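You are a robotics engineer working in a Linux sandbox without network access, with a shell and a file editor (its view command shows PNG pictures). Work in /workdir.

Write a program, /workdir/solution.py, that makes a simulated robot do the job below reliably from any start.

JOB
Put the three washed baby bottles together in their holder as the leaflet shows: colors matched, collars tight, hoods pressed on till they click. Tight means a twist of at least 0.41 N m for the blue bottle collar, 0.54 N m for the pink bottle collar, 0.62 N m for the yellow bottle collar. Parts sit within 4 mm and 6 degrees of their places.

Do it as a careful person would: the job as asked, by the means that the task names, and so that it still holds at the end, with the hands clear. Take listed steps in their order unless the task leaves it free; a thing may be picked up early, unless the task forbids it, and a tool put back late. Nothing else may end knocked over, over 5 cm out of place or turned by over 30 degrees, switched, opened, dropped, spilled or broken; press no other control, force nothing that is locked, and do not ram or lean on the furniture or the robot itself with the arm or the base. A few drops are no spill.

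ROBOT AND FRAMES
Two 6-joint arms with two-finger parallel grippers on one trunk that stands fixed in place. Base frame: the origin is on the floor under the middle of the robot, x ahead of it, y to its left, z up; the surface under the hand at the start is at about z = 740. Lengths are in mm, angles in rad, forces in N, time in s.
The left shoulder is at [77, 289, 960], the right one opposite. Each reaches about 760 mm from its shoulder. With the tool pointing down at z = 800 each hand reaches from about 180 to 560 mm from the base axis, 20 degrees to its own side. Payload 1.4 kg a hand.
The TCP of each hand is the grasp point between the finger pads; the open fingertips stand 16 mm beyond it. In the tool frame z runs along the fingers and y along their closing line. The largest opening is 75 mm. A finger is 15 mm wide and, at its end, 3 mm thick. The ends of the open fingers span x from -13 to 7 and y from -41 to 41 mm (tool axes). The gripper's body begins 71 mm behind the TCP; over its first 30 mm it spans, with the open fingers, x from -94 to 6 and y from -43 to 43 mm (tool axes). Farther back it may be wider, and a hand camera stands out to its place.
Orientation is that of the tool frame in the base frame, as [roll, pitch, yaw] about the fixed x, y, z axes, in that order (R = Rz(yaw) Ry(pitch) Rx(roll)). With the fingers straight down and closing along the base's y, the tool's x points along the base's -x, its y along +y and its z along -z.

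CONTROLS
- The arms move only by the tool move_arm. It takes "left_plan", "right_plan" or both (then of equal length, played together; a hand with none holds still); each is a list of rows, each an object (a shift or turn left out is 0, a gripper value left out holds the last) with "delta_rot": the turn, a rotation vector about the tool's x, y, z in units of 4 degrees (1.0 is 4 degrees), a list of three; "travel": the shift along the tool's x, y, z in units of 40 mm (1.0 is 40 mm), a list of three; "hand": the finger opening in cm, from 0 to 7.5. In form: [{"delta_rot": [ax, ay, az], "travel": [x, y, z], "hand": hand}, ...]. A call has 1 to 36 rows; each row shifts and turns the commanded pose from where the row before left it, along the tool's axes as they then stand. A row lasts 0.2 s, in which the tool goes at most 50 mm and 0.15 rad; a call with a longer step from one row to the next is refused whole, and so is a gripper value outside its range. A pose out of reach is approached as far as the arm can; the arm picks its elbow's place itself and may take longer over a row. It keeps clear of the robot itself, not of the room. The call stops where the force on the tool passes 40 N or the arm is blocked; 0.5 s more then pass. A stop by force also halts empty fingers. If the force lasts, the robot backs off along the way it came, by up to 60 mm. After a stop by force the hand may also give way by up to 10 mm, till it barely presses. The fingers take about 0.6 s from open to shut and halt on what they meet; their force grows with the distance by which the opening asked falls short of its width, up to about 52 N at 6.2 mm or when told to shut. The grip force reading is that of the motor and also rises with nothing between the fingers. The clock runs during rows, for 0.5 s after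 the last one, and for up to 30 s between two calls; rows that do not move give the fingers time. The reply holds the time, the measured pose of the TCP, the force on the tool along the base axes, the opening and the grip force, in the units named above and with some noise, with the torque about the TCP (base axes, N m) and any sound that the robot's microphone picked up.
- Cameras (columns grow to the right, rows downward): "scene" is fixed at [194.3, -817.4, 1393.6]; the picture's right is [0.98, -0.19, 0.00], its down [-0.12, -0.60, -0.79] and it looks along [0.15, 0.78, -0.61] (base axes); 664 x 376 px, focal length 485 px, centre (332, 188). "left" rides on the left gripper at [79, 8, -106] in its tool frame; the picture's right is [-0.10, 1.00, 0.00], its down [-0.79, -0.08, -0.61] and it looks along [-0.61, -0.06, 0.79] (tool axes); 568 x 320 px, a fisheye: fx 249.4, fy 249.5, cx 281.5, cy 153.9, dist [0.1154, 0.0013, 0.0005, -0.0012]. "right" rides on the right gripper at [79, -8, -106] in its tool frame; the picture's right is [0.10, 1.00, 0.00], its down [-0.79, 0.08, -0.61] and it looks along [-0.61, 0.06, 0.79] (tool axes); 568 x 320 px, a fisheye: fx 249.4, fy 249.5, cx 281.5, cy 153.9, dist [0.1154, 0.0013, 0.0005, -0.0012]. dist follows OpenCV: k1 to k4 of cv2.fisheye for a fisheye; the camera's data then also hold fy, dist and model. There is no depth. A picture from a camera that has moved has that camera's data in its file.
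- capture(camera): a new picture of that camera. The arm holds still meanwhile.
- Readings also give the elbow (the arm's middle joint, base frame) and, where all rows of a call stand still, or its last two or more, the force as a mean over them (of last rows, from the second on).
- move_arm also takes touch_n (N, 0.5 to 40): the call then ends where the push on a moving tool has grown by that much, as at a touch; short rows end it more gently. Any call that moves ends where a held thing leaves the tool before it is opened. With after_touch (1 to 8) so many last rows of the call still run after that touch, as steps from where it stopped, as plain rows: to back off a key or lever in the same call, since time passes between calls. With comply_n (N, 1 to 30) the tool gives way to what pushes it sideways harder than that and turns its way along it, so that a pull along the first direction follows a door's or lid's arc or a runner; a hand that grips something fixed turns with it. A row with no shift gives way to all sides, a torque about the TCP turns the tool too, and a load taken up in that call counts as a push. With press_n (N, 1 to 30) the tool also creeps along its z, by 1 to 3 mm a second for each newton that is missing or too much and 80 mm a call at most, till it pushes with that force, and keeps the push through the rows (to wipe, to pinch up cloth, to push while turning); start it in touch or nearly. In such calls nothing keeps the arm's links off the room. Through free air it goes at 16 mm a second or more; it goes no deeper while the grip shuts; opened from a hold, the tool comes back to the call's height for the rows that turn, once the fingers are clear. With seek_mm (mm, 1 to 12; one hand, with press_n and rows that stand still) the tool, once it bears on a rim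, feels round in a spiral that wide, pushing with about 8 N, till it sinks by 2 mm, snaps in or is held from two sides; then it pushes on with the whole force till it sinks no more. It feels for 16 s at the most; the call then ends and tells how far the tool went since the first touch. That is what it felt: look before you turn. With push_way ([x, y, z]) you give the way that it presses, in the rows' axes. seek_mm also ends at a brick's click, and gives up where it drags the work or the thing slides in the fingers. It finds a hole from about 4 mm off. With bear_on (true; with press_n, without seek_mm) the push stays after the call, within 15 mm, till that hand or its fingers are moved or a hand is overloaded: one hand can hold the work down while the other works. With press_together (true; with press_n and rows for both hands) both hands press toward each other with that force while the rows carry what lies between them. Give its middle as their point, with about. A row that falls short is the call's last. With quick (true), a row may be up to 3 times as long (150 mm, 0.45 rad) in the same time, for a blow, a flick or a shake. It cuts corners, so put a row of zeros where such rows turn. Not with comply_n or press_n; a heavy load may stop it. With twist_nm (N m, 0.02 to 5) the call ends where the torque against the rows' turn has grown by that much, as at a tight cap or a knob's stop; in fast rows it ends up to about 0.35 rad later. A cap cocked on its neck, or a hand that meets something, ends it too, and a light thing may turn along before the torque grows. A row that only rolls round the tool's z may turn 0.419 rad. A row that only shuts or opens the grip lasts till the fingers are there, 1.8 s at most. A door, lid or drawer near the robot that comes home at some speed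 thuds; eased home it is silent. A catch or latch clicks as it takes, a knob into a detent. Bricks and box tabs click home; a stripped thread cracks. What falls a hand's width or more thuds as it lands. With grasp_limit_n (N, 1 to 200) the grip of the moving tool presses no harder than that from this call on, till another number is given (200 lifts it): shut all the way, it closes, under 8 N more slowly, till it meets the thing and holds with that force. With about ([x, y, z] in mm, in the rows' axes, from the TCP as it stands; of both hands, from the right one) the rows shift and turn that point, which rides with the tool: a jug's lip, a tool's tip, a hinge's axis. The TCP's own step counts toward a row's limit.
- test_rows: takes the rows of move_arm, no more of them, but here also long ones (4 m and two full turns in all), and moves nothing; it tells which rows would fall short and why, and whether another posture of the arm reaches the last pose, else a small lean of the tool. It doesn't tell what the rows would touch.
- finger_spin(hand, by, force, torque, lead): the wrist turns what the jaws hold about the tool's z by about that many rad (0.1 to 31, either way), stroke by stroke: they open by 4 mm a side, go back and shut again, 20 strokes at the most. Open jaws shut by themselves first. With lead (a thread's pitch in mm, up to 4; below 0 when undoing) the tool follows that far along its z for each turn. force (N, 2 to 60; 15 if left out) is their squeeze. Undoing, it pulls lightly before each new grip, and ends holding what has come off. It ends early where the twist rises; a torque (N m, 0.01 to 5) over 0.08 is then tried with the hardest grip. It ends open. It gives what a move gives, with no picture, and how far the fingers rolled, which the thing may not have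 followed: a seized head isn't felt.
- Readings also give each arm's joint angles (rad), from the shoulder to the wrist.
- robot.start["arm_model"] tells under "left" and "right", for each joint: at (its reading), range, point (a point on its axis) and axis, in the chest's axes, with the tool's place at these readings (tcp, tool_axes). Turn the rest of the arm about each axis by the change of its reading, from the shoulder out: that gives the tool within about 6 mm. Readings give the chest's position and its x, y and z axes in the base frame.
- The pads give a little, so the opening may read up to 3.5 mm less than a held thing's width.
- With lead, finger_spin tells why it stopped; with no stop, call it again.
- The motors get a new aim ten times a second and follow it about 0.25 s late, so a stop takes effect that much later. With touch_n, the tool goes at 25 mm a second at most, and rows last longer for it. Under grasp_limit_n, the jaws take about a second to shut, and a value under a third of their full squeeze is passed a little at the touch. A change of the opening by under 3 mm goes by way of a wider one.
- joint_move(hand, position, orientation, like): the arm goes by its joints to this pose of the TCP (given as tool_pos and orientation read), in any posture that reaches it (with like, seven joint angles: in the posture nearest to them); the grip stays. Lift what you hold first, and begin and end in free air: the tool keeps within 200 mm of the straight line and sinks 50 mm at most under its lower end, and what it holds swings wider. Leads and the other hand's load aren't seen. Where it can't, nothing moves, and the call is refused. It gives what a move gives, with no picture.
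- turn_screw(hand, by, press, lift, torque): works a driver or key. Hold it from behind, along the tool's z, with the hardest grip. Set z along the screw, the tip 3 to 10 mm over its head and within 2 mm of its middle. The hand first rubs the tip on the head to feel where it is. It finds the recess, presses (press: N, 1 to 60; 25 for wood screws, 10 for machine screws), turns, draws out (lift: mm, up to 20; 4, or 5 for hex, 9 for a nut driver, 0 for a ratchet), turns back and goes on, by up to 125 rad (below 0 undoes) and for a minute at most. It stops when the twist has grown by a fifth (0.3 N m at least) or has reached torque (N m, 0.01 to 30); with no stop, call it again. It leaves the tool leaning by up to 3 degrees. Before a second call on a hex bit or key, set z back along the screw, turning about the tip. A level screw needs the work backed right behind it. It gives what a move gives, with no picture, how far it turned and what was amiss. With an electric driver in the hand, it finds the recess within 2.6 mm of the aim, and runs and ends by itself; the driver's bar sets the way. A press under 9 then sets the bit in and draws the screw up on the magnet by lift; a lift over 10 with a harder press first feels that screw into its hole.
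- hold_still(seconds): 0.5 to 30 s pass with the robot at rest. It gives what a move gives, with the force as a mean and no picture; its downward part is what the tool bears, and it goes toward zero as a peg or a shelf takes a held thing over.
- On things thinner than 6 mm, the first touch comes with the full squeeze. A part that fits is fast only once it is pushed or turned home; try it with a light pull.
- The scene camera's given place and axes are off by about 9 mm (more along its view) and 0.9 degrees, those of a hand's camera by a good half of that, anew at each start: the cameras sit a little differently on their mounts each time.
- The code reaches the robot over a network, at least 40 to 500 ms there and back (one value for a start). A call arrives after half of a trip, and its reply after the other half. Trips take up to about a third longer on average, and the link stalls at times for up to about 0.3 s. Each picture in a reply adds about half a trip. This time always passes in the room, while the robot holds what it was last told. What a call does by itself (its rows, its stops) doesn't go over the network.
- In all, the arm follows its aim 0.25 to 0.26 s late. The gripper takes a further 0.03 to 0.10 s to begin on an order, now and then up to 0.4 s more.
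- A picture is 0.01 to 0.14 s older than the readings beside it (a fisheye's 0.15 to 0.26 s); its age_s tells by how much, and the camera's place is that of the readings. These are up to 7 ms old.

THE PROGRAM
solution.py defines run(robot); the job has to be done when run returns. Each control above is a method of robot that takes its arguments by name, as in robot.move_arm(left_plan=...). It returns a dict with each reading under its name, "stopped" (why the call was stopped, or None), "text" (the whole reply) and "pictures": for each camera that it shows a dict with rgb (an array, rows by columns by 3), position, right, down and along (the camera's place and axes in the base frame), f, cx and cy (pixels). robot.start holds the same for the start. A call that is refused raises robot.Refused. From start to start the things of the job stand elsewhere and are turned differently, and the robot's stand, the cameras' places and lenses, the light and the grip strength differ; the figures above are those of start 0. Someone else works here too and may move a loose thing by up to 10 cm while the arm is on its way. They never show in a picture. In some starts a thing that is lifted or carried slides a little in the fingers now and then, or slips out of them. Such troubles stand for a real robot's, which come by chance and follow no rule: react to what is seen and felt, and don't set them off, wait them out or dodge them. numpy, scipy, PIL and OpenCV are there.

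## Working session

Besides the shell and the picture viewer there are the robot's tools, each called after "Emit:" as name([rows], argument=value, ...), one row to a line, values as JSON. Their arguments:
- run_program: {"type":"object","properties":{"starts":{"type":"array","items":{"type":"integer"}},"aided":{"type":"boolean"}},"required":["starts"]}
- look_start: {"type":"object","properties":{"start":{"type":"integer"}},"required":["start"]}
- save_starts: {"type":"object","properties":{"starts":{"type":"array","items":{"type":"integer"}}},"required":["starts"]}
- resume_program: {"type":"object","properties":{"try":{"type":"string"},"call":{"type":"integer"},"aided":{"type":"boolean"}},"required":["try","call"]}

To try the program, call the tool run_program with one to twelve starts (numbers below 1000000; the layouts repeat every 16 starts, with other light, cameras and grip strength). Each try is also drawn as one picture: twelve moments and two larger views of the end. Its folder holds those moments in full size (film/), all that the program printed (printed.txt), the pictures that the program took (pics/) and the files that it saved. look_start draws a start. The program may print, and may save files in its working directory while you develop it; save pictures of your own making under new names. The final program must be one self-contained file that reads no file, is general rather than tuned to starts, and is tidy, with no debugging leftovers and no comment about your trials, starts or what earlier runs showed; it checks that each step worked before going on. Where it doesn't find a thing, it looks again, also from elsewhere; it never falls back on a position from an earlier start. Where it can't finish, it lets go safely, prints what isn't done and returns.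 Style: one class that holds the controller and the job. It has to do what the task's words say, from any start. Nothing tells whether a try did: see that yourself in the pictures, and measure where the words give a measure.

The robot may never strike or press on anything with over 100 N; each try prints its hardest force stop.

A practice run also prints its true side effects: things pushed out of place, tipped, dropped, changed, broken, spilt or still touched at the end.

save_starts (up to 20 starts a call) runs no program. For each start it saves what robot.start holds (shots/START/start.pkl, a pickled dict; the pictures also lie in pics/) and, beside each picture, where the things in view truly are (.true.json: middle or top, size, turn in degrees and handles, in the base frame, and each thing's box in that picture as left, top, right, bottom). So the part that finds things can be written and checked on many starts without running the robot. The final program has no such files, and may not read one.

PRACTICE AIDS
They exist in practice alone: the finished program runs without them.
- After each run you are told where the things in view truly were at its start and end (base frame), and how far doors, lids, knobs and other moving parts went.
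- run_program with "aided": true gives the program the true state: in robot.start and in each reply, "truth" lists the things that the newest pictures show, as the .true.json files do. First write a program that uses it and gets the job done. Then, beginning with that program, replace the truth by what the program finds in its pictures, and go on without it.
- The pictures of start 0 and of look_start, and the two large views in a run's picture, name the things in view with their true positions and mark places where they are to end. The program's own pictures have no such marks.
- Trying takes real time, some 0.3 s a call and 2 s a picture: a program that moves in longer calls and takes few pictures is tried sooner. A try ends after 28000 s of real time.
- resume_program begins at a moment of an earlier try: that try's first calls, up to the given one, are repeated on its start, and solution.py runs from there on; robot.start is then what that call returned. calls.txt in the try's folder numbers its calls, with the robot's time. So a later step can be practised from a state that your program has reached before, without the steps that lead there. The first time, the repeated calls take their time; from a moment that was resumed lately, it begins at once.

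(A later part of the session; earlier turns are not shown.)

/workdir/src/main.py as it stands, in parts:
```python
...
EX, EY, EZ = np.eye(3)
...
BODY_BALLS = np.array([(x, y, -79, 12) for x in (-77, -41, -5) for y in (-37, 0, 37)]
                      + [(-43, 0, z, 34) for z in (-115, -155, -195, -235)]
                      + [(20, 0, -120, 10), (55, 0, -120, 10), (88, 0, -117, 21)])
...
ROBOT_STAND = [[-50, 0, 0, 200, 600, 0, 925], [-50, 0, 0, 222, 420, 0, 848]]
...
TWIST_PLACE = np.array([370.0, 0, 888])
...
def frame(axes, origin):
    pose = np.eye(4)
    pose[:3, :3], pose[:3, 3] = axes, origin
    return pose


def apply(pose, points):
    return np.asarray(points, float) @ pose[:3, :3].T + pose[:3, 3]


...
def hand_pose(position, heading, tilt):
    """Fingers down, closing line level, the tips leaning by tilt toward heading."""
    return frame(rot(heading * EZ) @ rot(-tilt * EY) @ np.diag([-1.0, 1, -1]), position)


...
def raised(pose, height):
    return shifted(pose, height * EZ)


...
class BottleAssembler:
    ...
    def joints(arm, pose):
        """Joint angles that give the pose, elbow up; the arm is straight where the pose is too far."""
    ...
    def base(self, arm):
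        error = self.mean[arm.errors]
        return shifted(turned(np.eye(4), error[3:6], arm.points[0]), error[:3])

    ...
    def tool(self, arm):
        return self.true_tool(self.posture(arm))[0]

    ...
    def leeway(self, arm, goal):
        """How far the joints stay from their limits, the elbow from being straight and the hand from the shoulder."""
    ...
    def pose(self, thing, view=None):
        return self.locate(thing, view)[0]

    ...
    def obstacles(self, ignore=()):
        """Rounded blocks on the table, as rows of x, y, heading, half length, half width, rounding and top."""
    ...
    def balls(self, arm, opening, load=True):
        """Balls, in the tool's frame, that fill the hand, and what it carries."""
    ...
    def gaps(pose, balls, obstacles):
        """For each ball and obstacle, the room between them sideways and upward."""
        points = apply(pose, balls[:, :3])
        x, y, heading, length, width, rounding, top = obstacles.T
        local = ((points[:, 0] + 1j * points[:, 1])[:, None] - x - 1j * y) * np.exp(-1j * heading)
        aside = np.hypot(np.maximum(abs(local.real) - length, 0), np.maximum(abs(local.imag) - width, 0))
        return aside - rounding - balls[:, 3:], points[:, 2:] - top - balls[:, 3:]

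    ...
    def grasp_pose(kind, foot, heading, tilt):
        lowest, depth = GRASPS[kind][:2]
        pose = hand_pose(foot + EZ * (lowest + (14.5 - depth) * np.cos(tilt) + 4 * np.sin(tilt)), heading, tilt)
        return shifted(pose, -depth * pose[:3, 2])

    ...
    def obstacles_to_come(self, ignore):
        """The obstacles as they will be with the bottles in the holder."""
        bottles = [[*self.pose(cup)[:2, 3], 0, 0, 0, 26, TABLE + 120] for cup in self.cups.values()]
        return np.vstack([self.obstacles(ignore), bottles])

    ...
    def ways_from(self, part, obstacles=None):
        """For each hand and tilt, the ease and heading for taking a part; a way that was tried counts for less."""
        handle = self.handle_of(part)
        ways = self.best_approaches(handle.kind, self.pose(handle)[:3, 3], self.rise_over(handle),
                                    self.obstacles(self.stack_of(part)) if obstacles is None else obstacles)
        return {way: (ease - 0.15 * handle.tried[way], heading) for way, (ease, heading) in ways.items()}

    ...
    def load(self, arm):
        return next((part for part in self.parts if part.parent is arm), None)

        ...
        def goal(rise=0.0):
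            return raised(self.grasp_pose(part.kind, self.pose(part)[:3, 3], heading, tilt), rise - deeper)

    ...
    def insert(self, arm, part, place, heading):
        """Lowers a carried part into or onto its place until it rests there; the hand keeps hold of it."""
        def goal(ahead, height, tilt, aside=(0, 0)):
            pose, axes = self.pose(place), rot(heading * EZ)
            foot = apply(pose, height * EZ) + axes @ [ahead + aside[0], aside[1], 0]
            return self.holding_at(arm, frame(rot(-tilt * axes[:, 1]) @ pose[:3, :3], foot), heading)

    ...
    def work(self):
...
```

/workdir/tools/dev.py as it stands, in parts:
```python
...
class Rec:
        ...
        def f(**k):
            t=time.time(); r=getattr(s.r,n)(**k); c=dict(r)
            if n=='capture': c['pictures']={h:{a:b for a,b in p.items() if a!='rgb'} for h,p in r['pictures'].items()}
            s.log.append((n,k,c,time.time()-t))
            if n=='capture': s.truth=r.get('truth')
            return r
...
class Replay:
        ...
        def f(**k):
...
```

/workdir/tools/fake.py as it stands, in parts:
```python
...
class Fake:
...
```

View /workdir/view/a.png

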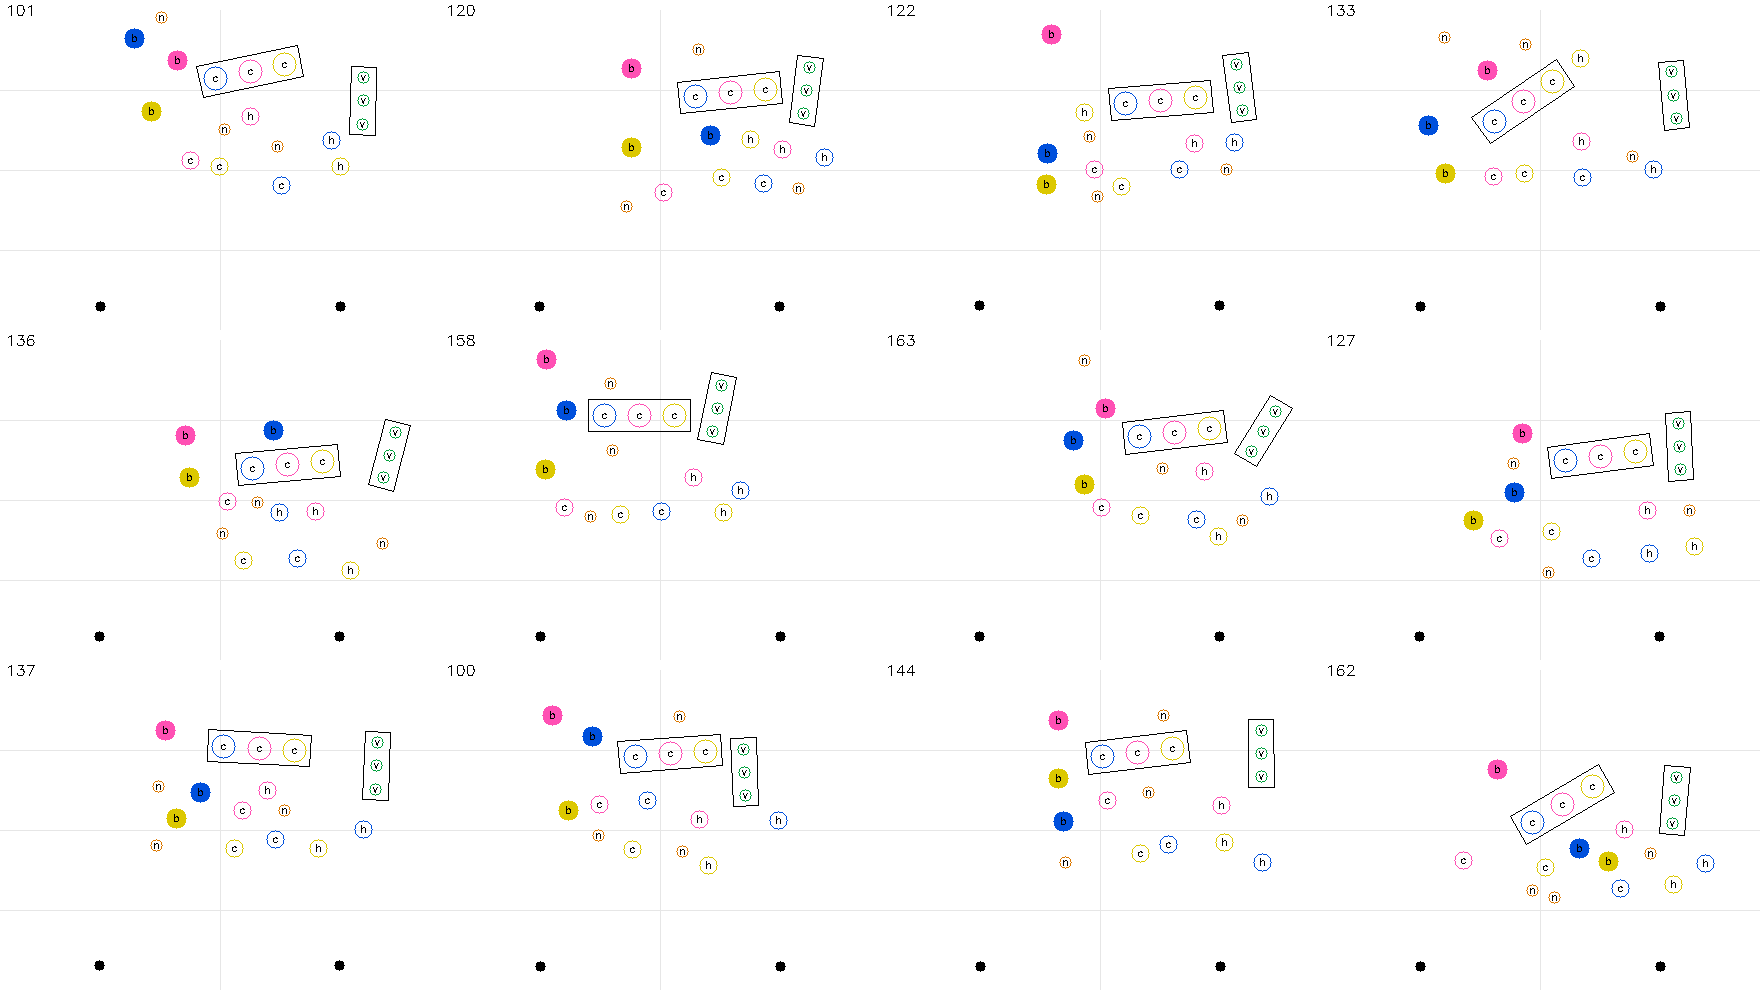

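```bash
cd /workdir; export PYTHONWARNINGS=ignore; cat > /tmp/reach.py <<'E'
import sys; sys.path.insert(0,'/workdir/tools')
from dev import *
from main import *
import main
for s in (6,2):
  a=pickle.load(open(f'/tmp/world{s}.pkl','rb')); arm=a.arms['left']; print(arm.points, arm.limits.T, arm.wrist, a.mean[arm.errors[:12]])
  for kind,rise in (('bottle',71),('nipple',45),('hood',59),('collar',33)):
    row=[]
    for tilt in (0.05,.2,.35,.65,.78,.86,.94,1.02,1.1,1.2,1.3):
        ok=[r for r in range(100,800,2) if min(a.leeway(arm,raised(a.grasp_pose(kind,np.array([60+r*np.cos(.4),300-r*np.sin(.4),740]),-.4,tilt),z)) for z in (0,rise))>0]
        P=a.grasp_pose(kind,np.array([600,300,740.]),0,tilt)
        row.append('%.2f:%s-%s(cam %.0f)'%(tilt,ok and ok[0],ok and ok[-1],apply(P,BODY_BALLS[-1,:3])[2]-21-740))
    print(kind,*row)
for s,pos in ((120,(702,-97)),(133,(713,37)),(136,(225,-326)),(100,(684,-48)),(8,(678,-26))):
    a=pickle.load(open(f'/tmp/world{s}.pkl','rb')); p=min(a.parts,key=lambda p:norm(a.pose(p)[:2,3]-pos)); print(s,p.kind,a.pose(p)[:3,3])
    loose=[q for q in a.parts if q.parent is None]
    for nm,o in (('now',None),('holder only',a.obstacles(loose)),('later',a.obstacles_to_come(loose+list(a.cups.values()))),('free',np.array(ROBOT_STAND))):
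        print('  ',nm,sorted(((round(float(v[0]),2),k,round(float(v[1]),2)) for k,v in a.ways_from(p,o).items()),reverse=True)[:3])
E
python /tmp/reach.py
```

```text
[[  60.1   300.    919.3 ]
 [  80.14  300.    960.2 ]
 [  80.05  300.   1224.2 ]
 [  20.02  300.   1469.26]
 [  20.02  300.   1543.28]
 [  20.02  300.   1543.28]] [[-2.58 -1.54  0.03 -1.54  0.03 -2.06]
 [ 3.02  2.06  3.05  1.54  3.11  2.06]] [ -43.96    0.   -166.27] [ 3.92 -3.3  -4.07 -0.   -0.02  0.   -0.    0.01  0.01  0.01 -0.02 -0.05]
bottle 0.05:196-476(cam 156) 0.20:214-512(cam 141) 0.35:230-550(cam 124) 0.65:242-626(cam 83) 0.78:244-658(cam 63) 0.86:264-676(cam 51) 0.94:282-694(cam 39) 1.02:298-710(cam 26) 1.10:310-724(cam 14) 1.20:354-740(cam -2) 1.30:420-750(cam -17)
nipple 0.05:196-494(cam 114) 0.20:208-532(cam 99) 0.35:212-570(cam 81) 0.65:230-644(cam 40) 0.78:260-674(cam 21) 0.86:276-692(cam 9) 0.94:288-706(cam -4) 1.02:308-720(cam -16) 1.10:354-732(cam -29) 1.20:412-742(cam -44) 1.30:466-750(cam -59)
hood 0.05:200-492(cam 111) 0.20:212-528(cam 96) 0.35:218-566(cam 79) 0.65:228-642(cam 38) 0.78:258-672(cam 18) 0.86:274-688(cam 6) 0.94:286-704(cam -6) 1.02:310-718(cam -19) 1.10:356-730(cam -31) 1.20:412-740(cam -47) 1.30:466-748(cam -62)
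collar 0.05:190-496(cam 109) 0.20:198-534(cam 94) 0.35:196-572(cam 76) 0.65:230-646(cam 35) 0.78:260-676(cam 16) 0.86:276-692(cam 4) 0.94:290-706(cam -9) 1.02:314-720(cam -21) 1.10:360-730(cam -34) 1.20:416-742(cam -49) 1.30:470-750(cam -64)
[[  59.9   300.    918.9 ]
 [  79.93  300.    959.8 ]
 [  79.87  300.   1223.77]
 [  19.9   300.   1468.82]
 [  19.9   300.   1542.91]
 [  19.9   300.   1542.91]] [[-2.58 -1.54  0.03 -1.54  0.03 -2.06]
 [ 3.02  2.06  3.05  1.54  3.11  2.06]] [ -44.      0.   -166.32] [12.43  1.44  1.79 -0.   -0.01  0.    0.    0.01  0.    0.05 -0.   -0.03]
bottle 0.05:196-476(cam 156) 0.20:214-512(cam 141) 0.35:230-550(cam 124) 0.65:242-626(cam 83) 0.78:242-658(cam 63) 0.86:264-676(cam 51) 0.94:282-694(cam 39) 1.02:298-710(cam 26) 1.10:310-724(cam 14) 1.20:378-740(cam -2) 1.30:444-750(cam -17)
nipple 0.05:196-494(cam 114) 0.20:208-532(cam 99) 0.35:212-570(cam 81) 0.65:230-644(cam 40) 0.78:260-674(cam 21) 0.86:276-690(cam 9) 0.94:288-706(cam -4) 1.02:328-720(cam -16) 1.10:374-732(cam -29) 1.20:432-742(cam -44) 1.30:488-750(cam -59)
hood 0.05:200-492(cam 111) 0.20:212-528(cam 96) 0.35:218-566(cam 79) 0.65:228-642(cam 38) 0.78:258-672(cam 18) 0.86:274-688(cam 6) 0.94:286-704(cam -6) 1.02:330-718(cam -19) 1.10:376-728(cam -31) 1.20:434-740(cam -47) 1.30:488-748(cam -62)
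collar 0.05:190-496(cam 109) 0.20:198-534(cam 94) 0.35:198-572(cam 76) 0.65:230-646(cam 35) 0.78:260-676(cam 16) 0.86:274-692(cam 4) 0.94:290-706(cam -9) 1.02:334-720(cam -21) 1.10:380-730(cam -34) 1.20:438-742(cam -49) 1.30:492-750(cam -64)
120 nipple [701.83 -97.26 740.17]Traceback (most recent call last):
  File "/tmp/reach.py", line 18, in <module>
    print('  ',nm,sorted(((round(float(v[0]),2),k,round(float(v[1]),2)) for k,v in a.ways_from(p,o).items()),reverse=True)[:3])
                                                                                   ~~~~~~~~~~~^^^^^
  File "/workdir/src/main.py", line 1193, in ways_from
    return {way: (ease - 0.15 * handle.tried[way], heading) for way, (ease, heading) in ways.items()}
                                ^^^^^^^^^^^^
AttributeError: 'Thing' object has no attribute 'tried'. Did you mean: 'turned'?
```

```bash
cd /workdir; export PYTHONWARNINGS=ignore; python - <<'E'
import sys; sys.path.insert(0,'/workdir/tools')
from dev import *
from main import *
for s,pos in ((120,(702,-97)),(133,(713,37)),(136,(225,-326)),(100,(684,-48)),(8,(678,-26)),(2,(647,18))):
    a=pickle.load(open(f'/tmp/world{s}.pkl','rb'))
    for p in a.parts: p.tried=Counter()
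    p=min(a.parts,key=lambda p:norm(a.pose(p)[:2,3]-pos)); print(s,p.kind,a.pose(p)[:3,3])
    loose=[q for q in a.parts if q.parent is None]
    for nm,o in (('now',None),('holder only',a.obstacles(loose)),('later',a.obstacles_to_come(loose+list(a.cups.values()))),('free',np.array(ROBOT_STAND))):
        print('  ',nm,sorted(((round(float(v[0]),2),k,round(float(v[1]),2)) for k,v in a.ways_from(p,o).items()),reverse=True)[:3])
E
cat > /tmp/lee.py <<'E'
import sys; sys.argv=sys.argv[:1]; sys.path.insert(0,'/workdir/tools')
from fake import *
for s in (127,139,162):
    a=pickle.load(open(f'/tmp/world{s}.pkl','rb')); a.__class__=Blind; a.clicks=0
    for p in a.parts+a.stands: p.tried=Counter(); p.clicked=False
    for m in a.arms.values(): m.calls=0
    a.robot=Fake(a); wo=a.way_over
    def way_over(arm,goal,opening):
        P=wo(arm,goal,opening); L=[a.leeway(arm,p) for p in P]; G=[np.maximum(*a.gaps(p,a.balls(arm,opening),a.obstacles())).min() for p in P]
        if min(L)<-0.01 or min(G)<1:
            print(s,[f.name for f in traceback.extract_stack()][-4:-1],arm.name,getattr(a.load(arm),'kind',None),'from',a.tool(arm)[:3,3],'to',goal[:3,3])
            for p,l,g in zip(P,L,G): print('    ',p[:3,3].round(),'%.2f %.1f'%(l,g),a.joints(arm,p))
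        return P
    a.way_over=way_over; a.work()
E
python /tmp/lee.py
```

```text
120 nipple [701.83 -97.26 740.17]
   now [(-0.3, ('right', 0.86), 0.31), (-0.35, ('right', 0.78), 0.31), (-1.07, ('right', 0.94), -0.39)]
   holder only [(-0.3, ('right', 0.86), 0.31), (-0.35, ('right', 0.78), 0.31), (-1.07, ('right', 0.94), -0.39)]
   later [(-0.02, ('right', 0.86), 0.31), (-0.04, ('right', 0.78), 0.31), (-1.07, ('right', 0.94), -0.39)]
   free [(0.88, ('right', 0.86), 0.31), (0.29, ('right', 0.78), 0.31), (0.19, ('right', 0.94), 0.31)]
133 nipple [712.89  37.43 740.17]
   now [(-0.71, ('left', 0.94), -0.52), (-1.07, ('right', 0.94), 0.48), (-1.07, ('right', 0.86), 0.48)]
   holder only [(-0.71, ('left', 0.94), -0.52), (-1.07, ('right', 0.94), 0.48), (-1.07, ('right', 0.86), 0.48)]
   later [(-0.71, ('left', 0.94), -0.52), (-1.07, ('right', 0.94), 0.48), (-1.07, ('right', 0.86), 0.48)]
   free [(0.19, ('left', 0.94), -0.38), (-1.07, ('right', 0.94), 0.48), (-1.07, ('right', 0.86), 0.48)]
136 hood [ 223.68 -326.47  739.79]
   now [(-0.21, ('left', 0.78), -1.74), (-0.32, ('right', 0.65), -1.7), (-0.42, ('right', 0.5), -1.56)]
   holder only [(0.03, ('left', 0.94), -2.02), (-0.08, ('left', 0.86), -1.88), (-0.09, ('left', 0.78), -1.88)]
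   later [(0.03, ('left', 0.94), -2.02), (-0.08, ('left', 0.86), -1.88), (-0.09, ('left', 0.78), -1.88)]
   free [(0.03, ('left', 0.94), -2.02), (-0.08, ('left', 0.86), -1.88), (-0.09, ('left', 0.78), -1.88)]
100 nipple [684.01 -48.08 740.03]
   now [(0.09, ('right', 0.86), 0.24), (0.04, ('right', 0.78), 0.24), (-0.1, ('right', 0.94), 0.1)]
   holder only [(0.09, ('right', 0.86), 0.24), (0.04, ('right', 0.78), 0.24), (-0.1, ('right', 0.94), 0.1)]
   later [(-0.52, ('right', 0.78), 0.24), (-0.77, ('right', 0.86), 0.38), (-1.03, ('right', 0.94), 0.24)]
   free [(0.87, ('right', 0.86), 0.38), (0.26, ('right', 0.78), 0.38), (0.18, ('right', 0.94), 0.38)]
8 nipple [678.39 -25.53 739.97]
   now [(0.2, ('right', 0.86), 0.28), (0.18, ('right', 0.94), 0.28), (0.08, ('left', 0.94), -0.34)]
   holder only [(0.45, ('right', 0.86), 0.14), (0.18, ('right', 0.94), 0.28), (0.08, ('left', 0.94), -0.34)]
   later [(-1.04, ('right', 0.78), 0.42), (-1.07, ('right', 0.94), -0.28), (-1.07, ('right', 0.86), -0.14)]
   free [(0.87, ('right', 0.86), 0.42), (0.18, ('right', 0.94), 0.42), (0.18, ('left', 0.94), -0.48)]
2 nipple [647.38  17.53 739.73]
   now [(0.85, ('right', 0.86), 0.64), (0.7, ('right', 0.78), 0.64), (0.29, ('left', 0.86), 0.11)]
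   holder only [(1.0, ('left', 0.78), -0.45), (0.85, ('right', 0.86), 0.5), (0.85, ('left', 0.86), -0.45)]
   later [(1.0, ('left', 0.78), -0.45), (0.85, ('right', 0.86), 0.22), (0.85, ('left', 0.86), -0.45)]
   free [(1.0, ('left', 0.78), -0.45), (0.85, ('right', 0.86), 0.5), (0.85, ('left', 0.86), -0.45)]
127 ['f', 'tighten', 'travel'] right bottle from [ 504.72 -245.81  900.07] to [370.09  -3.36 998.14]
     [ 505. -246.  900.] 0.18 14.5 [ 0.03  0.75  1.11  1.32  1.07 -1.65]
     [ 449. -253.  975.] 0.03 51.0 [ 0.02  0.5   1.22  1.47  1.07 -1.66]
     [ 461. -232.  975.] 0.03 29.8 [ 0.07  0.54  1.15  1.47  1.07 -1.6 ]
     [ 495. -206. 1014.] -0.40 14.0 [ 0.12  0.87  0.42  1.83  1.07 -1.53]
     [ 404. -209. 1014.] 0.03 54.3 [ 0.14  0.31  1.33  1.47  1.07 -1.5 ]
     [ 421. -186. 1014.] 0.03 35.2 [ 0.2   0.39  1.22  1.47  1.07 -1.44]
     [ 433. -164. 1014.] 0.03 18.1 [ 0.25  0.45  1.13  1.47  1.08 -1.37]
     [ 440. -141. 1014.] 0.03 14.0 [ 0.3   0.5   1.05  1.46  1.09 -1.31]
     [ 446. -117. 1014.] 0.03 16.5 [ 0.35  0.56  0.97  1.46  1.09 -1.25]
     [ 446.  -95. 1014.] 0.03 14.0 [ 0.4   0.6   0.91  1.46  1.1  -1.19]
     [ 435.  -78. 1014.] 0.08 14.0 [ 0.45  0.57  0.96  1.41  1.11 -1.13]
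     [424. -62. 998.] 0.21 15.0 [ 0.49  0.52  1.1   1.29  1.12 -1.07]
     [411. -46. 998.] 0.25 28.9 [ 0.54  0.49  1.14  1.25  1.14 -1.02]
     [398. -31. 998.] 0.28 42.4 [ 0.59  0.47  1.18  1.22  1.15 -0.96]
     [384. -17. 998.] 0.32 61.6 [ 0.64  0.45  1.21  1.18  1.16 -0.9 ]
     [370.  -3. 998.] 0.33 81.1 [ 0.69  0.43  1.24  1.15  1.18 -0.85]
     [370.  -3. 998.] 0.33 81.1 [ 0.69  0.43  1.24  1.15  1.18 -0.85]
     [370.  -3. 998.] 0.33 81.1 [ 0.69  0.43  1.24  1.15  1.18 -0.85]
139 ['run_down', 'reach_for', 'travel'] left None from [555.47  -8.46 913.36] to [557.23  -9.71 919.51]
     [555.  -8. 913.] 0.15 15.3 [0.61 0.95 0.77 0.84 1.84 0.39]
     [555.  -8. 913.] 0.15 15.3 [0.61 0.95 0.77 0.84 1.84 0.39]
     [556.  -9. 915.] 0.12 15.5 [0.62 0.99 0.69 0.9  1.9  0.48]
     [557.  -9. 917.] 0.07 15.6 [0.63 1.05 0.57 1.   1.96 0.57]
     [554.  -8. 920.] 0.03 15.2 [0.64 1.09 0.48 1.08 2.01 0.67]
     [554.  -8. 920.] 0.03 15.2 [0.64 1.09 0.48 1.08 2.01 0.67]
     [557. -10. 920.] -0.05 15.6 [0.64 1.19 0.28 1.18 2.01 0.67]
162 ['f', 'tighten', 'travel'] right bottle from [449.29 -54.2  899.54] to [370.04  -1.2  997.69]
     [449. -54. 900.] 0.20 14.6 [ 0.53  0.8   1.01  1.34  1.22 -1.58]
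     [412. -78. 975.] 0.03 45.5 [ 0.53  0.6   1.05  1.5   1.22 -1.58]
     [418. -63. 975.] 0.03 34.8 [ 0.55  0.65  0.96  1.51  1.22 -1.51]
     [421. -51. 975.] 0.03 22.5 [ 0.57  0.68  0.9   1.51  1.23 -1.43]
     [413. -45. 983.] 0.04 18.7 [ 0.59  0.66  0.91  1.5   1.23 -1.35]
     [ 380.  -59. 1014.] 0.03 43.4 [ 0.61  0.5   1.04  1.5   1.24 -1.28]
     [ 385.  -45. 1014.] 0.03 28.8 [ 0.63  0.55  0.96  1.51  1.24 -1.2 ]
     [ 387.  -33. 1014.] 0.04 16.6 [ 0.65  0.58  0.91  1.5   1.25 -1.13]
     [ 388.  -20. 1014.] 0.04 14.0 [ 0.67  0.62  0.85  1.5   1.26 -1.05]
     [ 386.  -10. 1014.] 0.05 14.0 [ 0.7   0.64  0.83  1.49  1.28 -0.98]
     [ 378.   -6. 1014.] 0.10 14.0 [ 0.72  0.6   0.89  1.44  1.29 -0.9 ]
     [ 370.   -1. 1014.] 0.14 14.0 [ 0.74  0.57  0.94  1.4   1.31 -0.83]
     [ 370.   -1. 1014.] 0.14 14.0 [ 0.74  0.57  0.94  1.4   1.31 -0.83]
     [370.  -1. 998.] 0.22 -1.5 [ 0.74  0.55  1.04  1.32  1.31 -0.83]
```

```bash
cd /workdir; export PYTHONWARNINGS=ignore
python - <<'E'
import sys; sys.path.insert(0,'/workdir/tools')
from dev import *
from main import *
a=pickle.load(open(f'/tmp/world6.pkl','rb'))
for up,lo,across in (('right','left',1.6),('left','right',-1.1)):
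  for x in (370,340,310):
    for dz in (0,30,60):
        foot=np.array([x,0,888.+dz]); U=[a.leeway(a.arms[up],a.grasp_pose('collar',foot+94*EZ,across,t)) for t in (.35,.5,.65,.78,.94)]
        L=[a.leeway(a.arms[lo],hand_pose(foot+40*EZ,-across,1.35)@frame(np.eye(3),-b*EZ)) for b in (0,45,110)]
        print(up,x,dz,np.round(U,2),np.round(L,2))
for s in list(range(16))+list(range(100,164)):
    a=pickle.load(open(f'/tmp/world{s}.pkl','rb')); O=np.array([[*a.pose(c)[:2,3],0,0,0,25,891] for c in a.cups.values()]); g=[]
    for lo,h in (('left',-1.6),('right',1.1)):
        g.append(min(np.maximum(*a.gaps(hand_pose(TWIST_PLACE+40*EZ,h,1.35)@frame(np.eye(3),-b*EZ),a.balls(a.arms[lo],75),O)).min() for b in (0,45,110)))
    if min(g)<25: print(s,np.round(g))
E
grep -n "GRASPS\|\.tilt\|tried\|TILTS" src/[a-i]_*.py
```

```text
right 370 0 [0.21 0.35 0.42 0.48 0.55] [0.43 0.33 0.21]
right 370 30 [0.06 0.25 0.36 0.42 0.5 ] [0.43 0.33 0.21]
right 370 60 [-0.18  0.09  0.29  0.36  0.44] [0.43 0.33 0.21]
right 340 0 [0.28 0.41 0.47 0.53 0.6 ] [0.46 0.35 0.21]
right 340 30 [0.14 0.32 0.42 0.48 0.55] [0.46 0.35 0.21]
right 340 60 [-0.03  0.18  0.35  0.42  0.5 ] [0.46 0.35 0.21]
right 310 0 [0.33 0.46 0.52 0.58 0.64] [0.5  0.38 0.22]
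right 310 30 [0.2  0.37 0.47 0.53 0.6 ] [0.5  0.38 0.22]
right 310 60 [0.05 0.24 0.41 0.47 0.55] [0.5  0.38 0.22]
left 370 0 [0.31 0.41 0.5  0.58 0.63] [0.42 0.33 0.22]
left 370 30 [0.21 0.35 0.45 0.53 0.62] [0.46 0.37 0.29]
left 370 60 [0.03 0.27 0.39 0.47 0.57] [0.5  0.42 0.35]
left 340 0 [0.36 0.46 0.55 0.57 0.55] [0.34 0.24 0.14]
left 340 30 [0.27 0.4  0.49 0.57 0.57] [0.38 0.29 0.21]
left 340 60 [0.11 0.33 0.43 0.51 0.6 ] [0.42 0.35 0.28]
left 310 0 [0.41 0.5  0.53 0.5  0.48] [0.26 0.16 0.07]
left 310 30 [0.31 0.44 0.53 0.53 0.5 ] [0.3  0.22 0.14]
left 310 60 [0.16 0.38 0.47 0.55 0.53] [0.35 0.28 0.2 ]
150 [ -6. 102.]
src/a_const.py:58:GRASPS = {"bottle": (50.0, 0.0, 70.0, 51.0), "vent": (69.0, 9.0, 40.0, 16.3), "nipple": (7.5, 7.0, 50.0, 26.2),
src/a_const.py:60:TILTS = (0.35, 0.5, 0.65, 0.78, 0.86, 0.94)
src/e_parts.py:18:                     unknowns=self.add_unknowns(np.zeros(6), spread), place=None, seated=False, tried=Counter(),
src/f_search.py:81:        found, tried = [], 0
src/f_search.py:84:            if score[top] < 0.08 or tried > 2 + 2 * self.wanted[kind, colour] or self.crowded(kind, pose):
src/f_search.py:86:            tried += 1
src/g_plan.py:52:        lowest, depth = GRASPS[kind][:2]
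src/g_plan.py:82:        for (hand, arm), tilt in product(self.arms.items(), TILTS):
src/g_plan.py:83:            balls, headings = self.balls(arm, GRASPS[kind][2], load=False), self.bearing(arm, foot) + SWINGS
src/g_plan.py:101:        """For each hand and tilt, the ease and heading for taking a part; a way that was tried counts for less."""
src/g_plan.py:105:        return {way: (ease - 0.15 * handle.tried[way], heading) for way, (ease, heading) in ways.items()}
src/g_plan.py:116:        return top - self.pose(part)[2, 3] - GRASPS[part.kind][0] + 16
src/h_handle.py:36:        return self.read(arm, "gripper_width") > GRASPS[arm.gripped.kind][3] - 4
src/h_handle.py:41:        if width > GRASPS[part.kind][3] + 3.5:
src/h_handle.py:45:        if abs(width - GRASPS[part.kind][3]) > 3.5:
src/h_handle.py:66:        part.tried[arm.name, tilt] += 1
src/h_handle.py:67:        rise, arm.tilt = self.rise_over(part) + deeper, tilt
src/h_handle.py:68:        self.travel(arm, goal(rise), GRASPS[part.kind][2])
src/h_handle.py:77:        self.reach_for(arm, handle, route.take, route.tilt)
src/h_handle.py:90:        held, pose = inv(self.tool(arm)) @ self.pose(self.load(arm)), hand_pose(0, heading, arm.tilt)
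src/h_handle.py:165:        part.tried.clear()
src/h_handle.py:171:        self.reach_for(arm, hood, route.take, route.tilt)
src/h_handle.py:194:        route = self.free_spot(part, {(arm.name, arm.tilt): (1, None)}, targets)
src/h_handle.py:200:        part.tried.clear()
src/h_handle.py:208:        ease, heading = targets[arm.name, arm.tilt]
```

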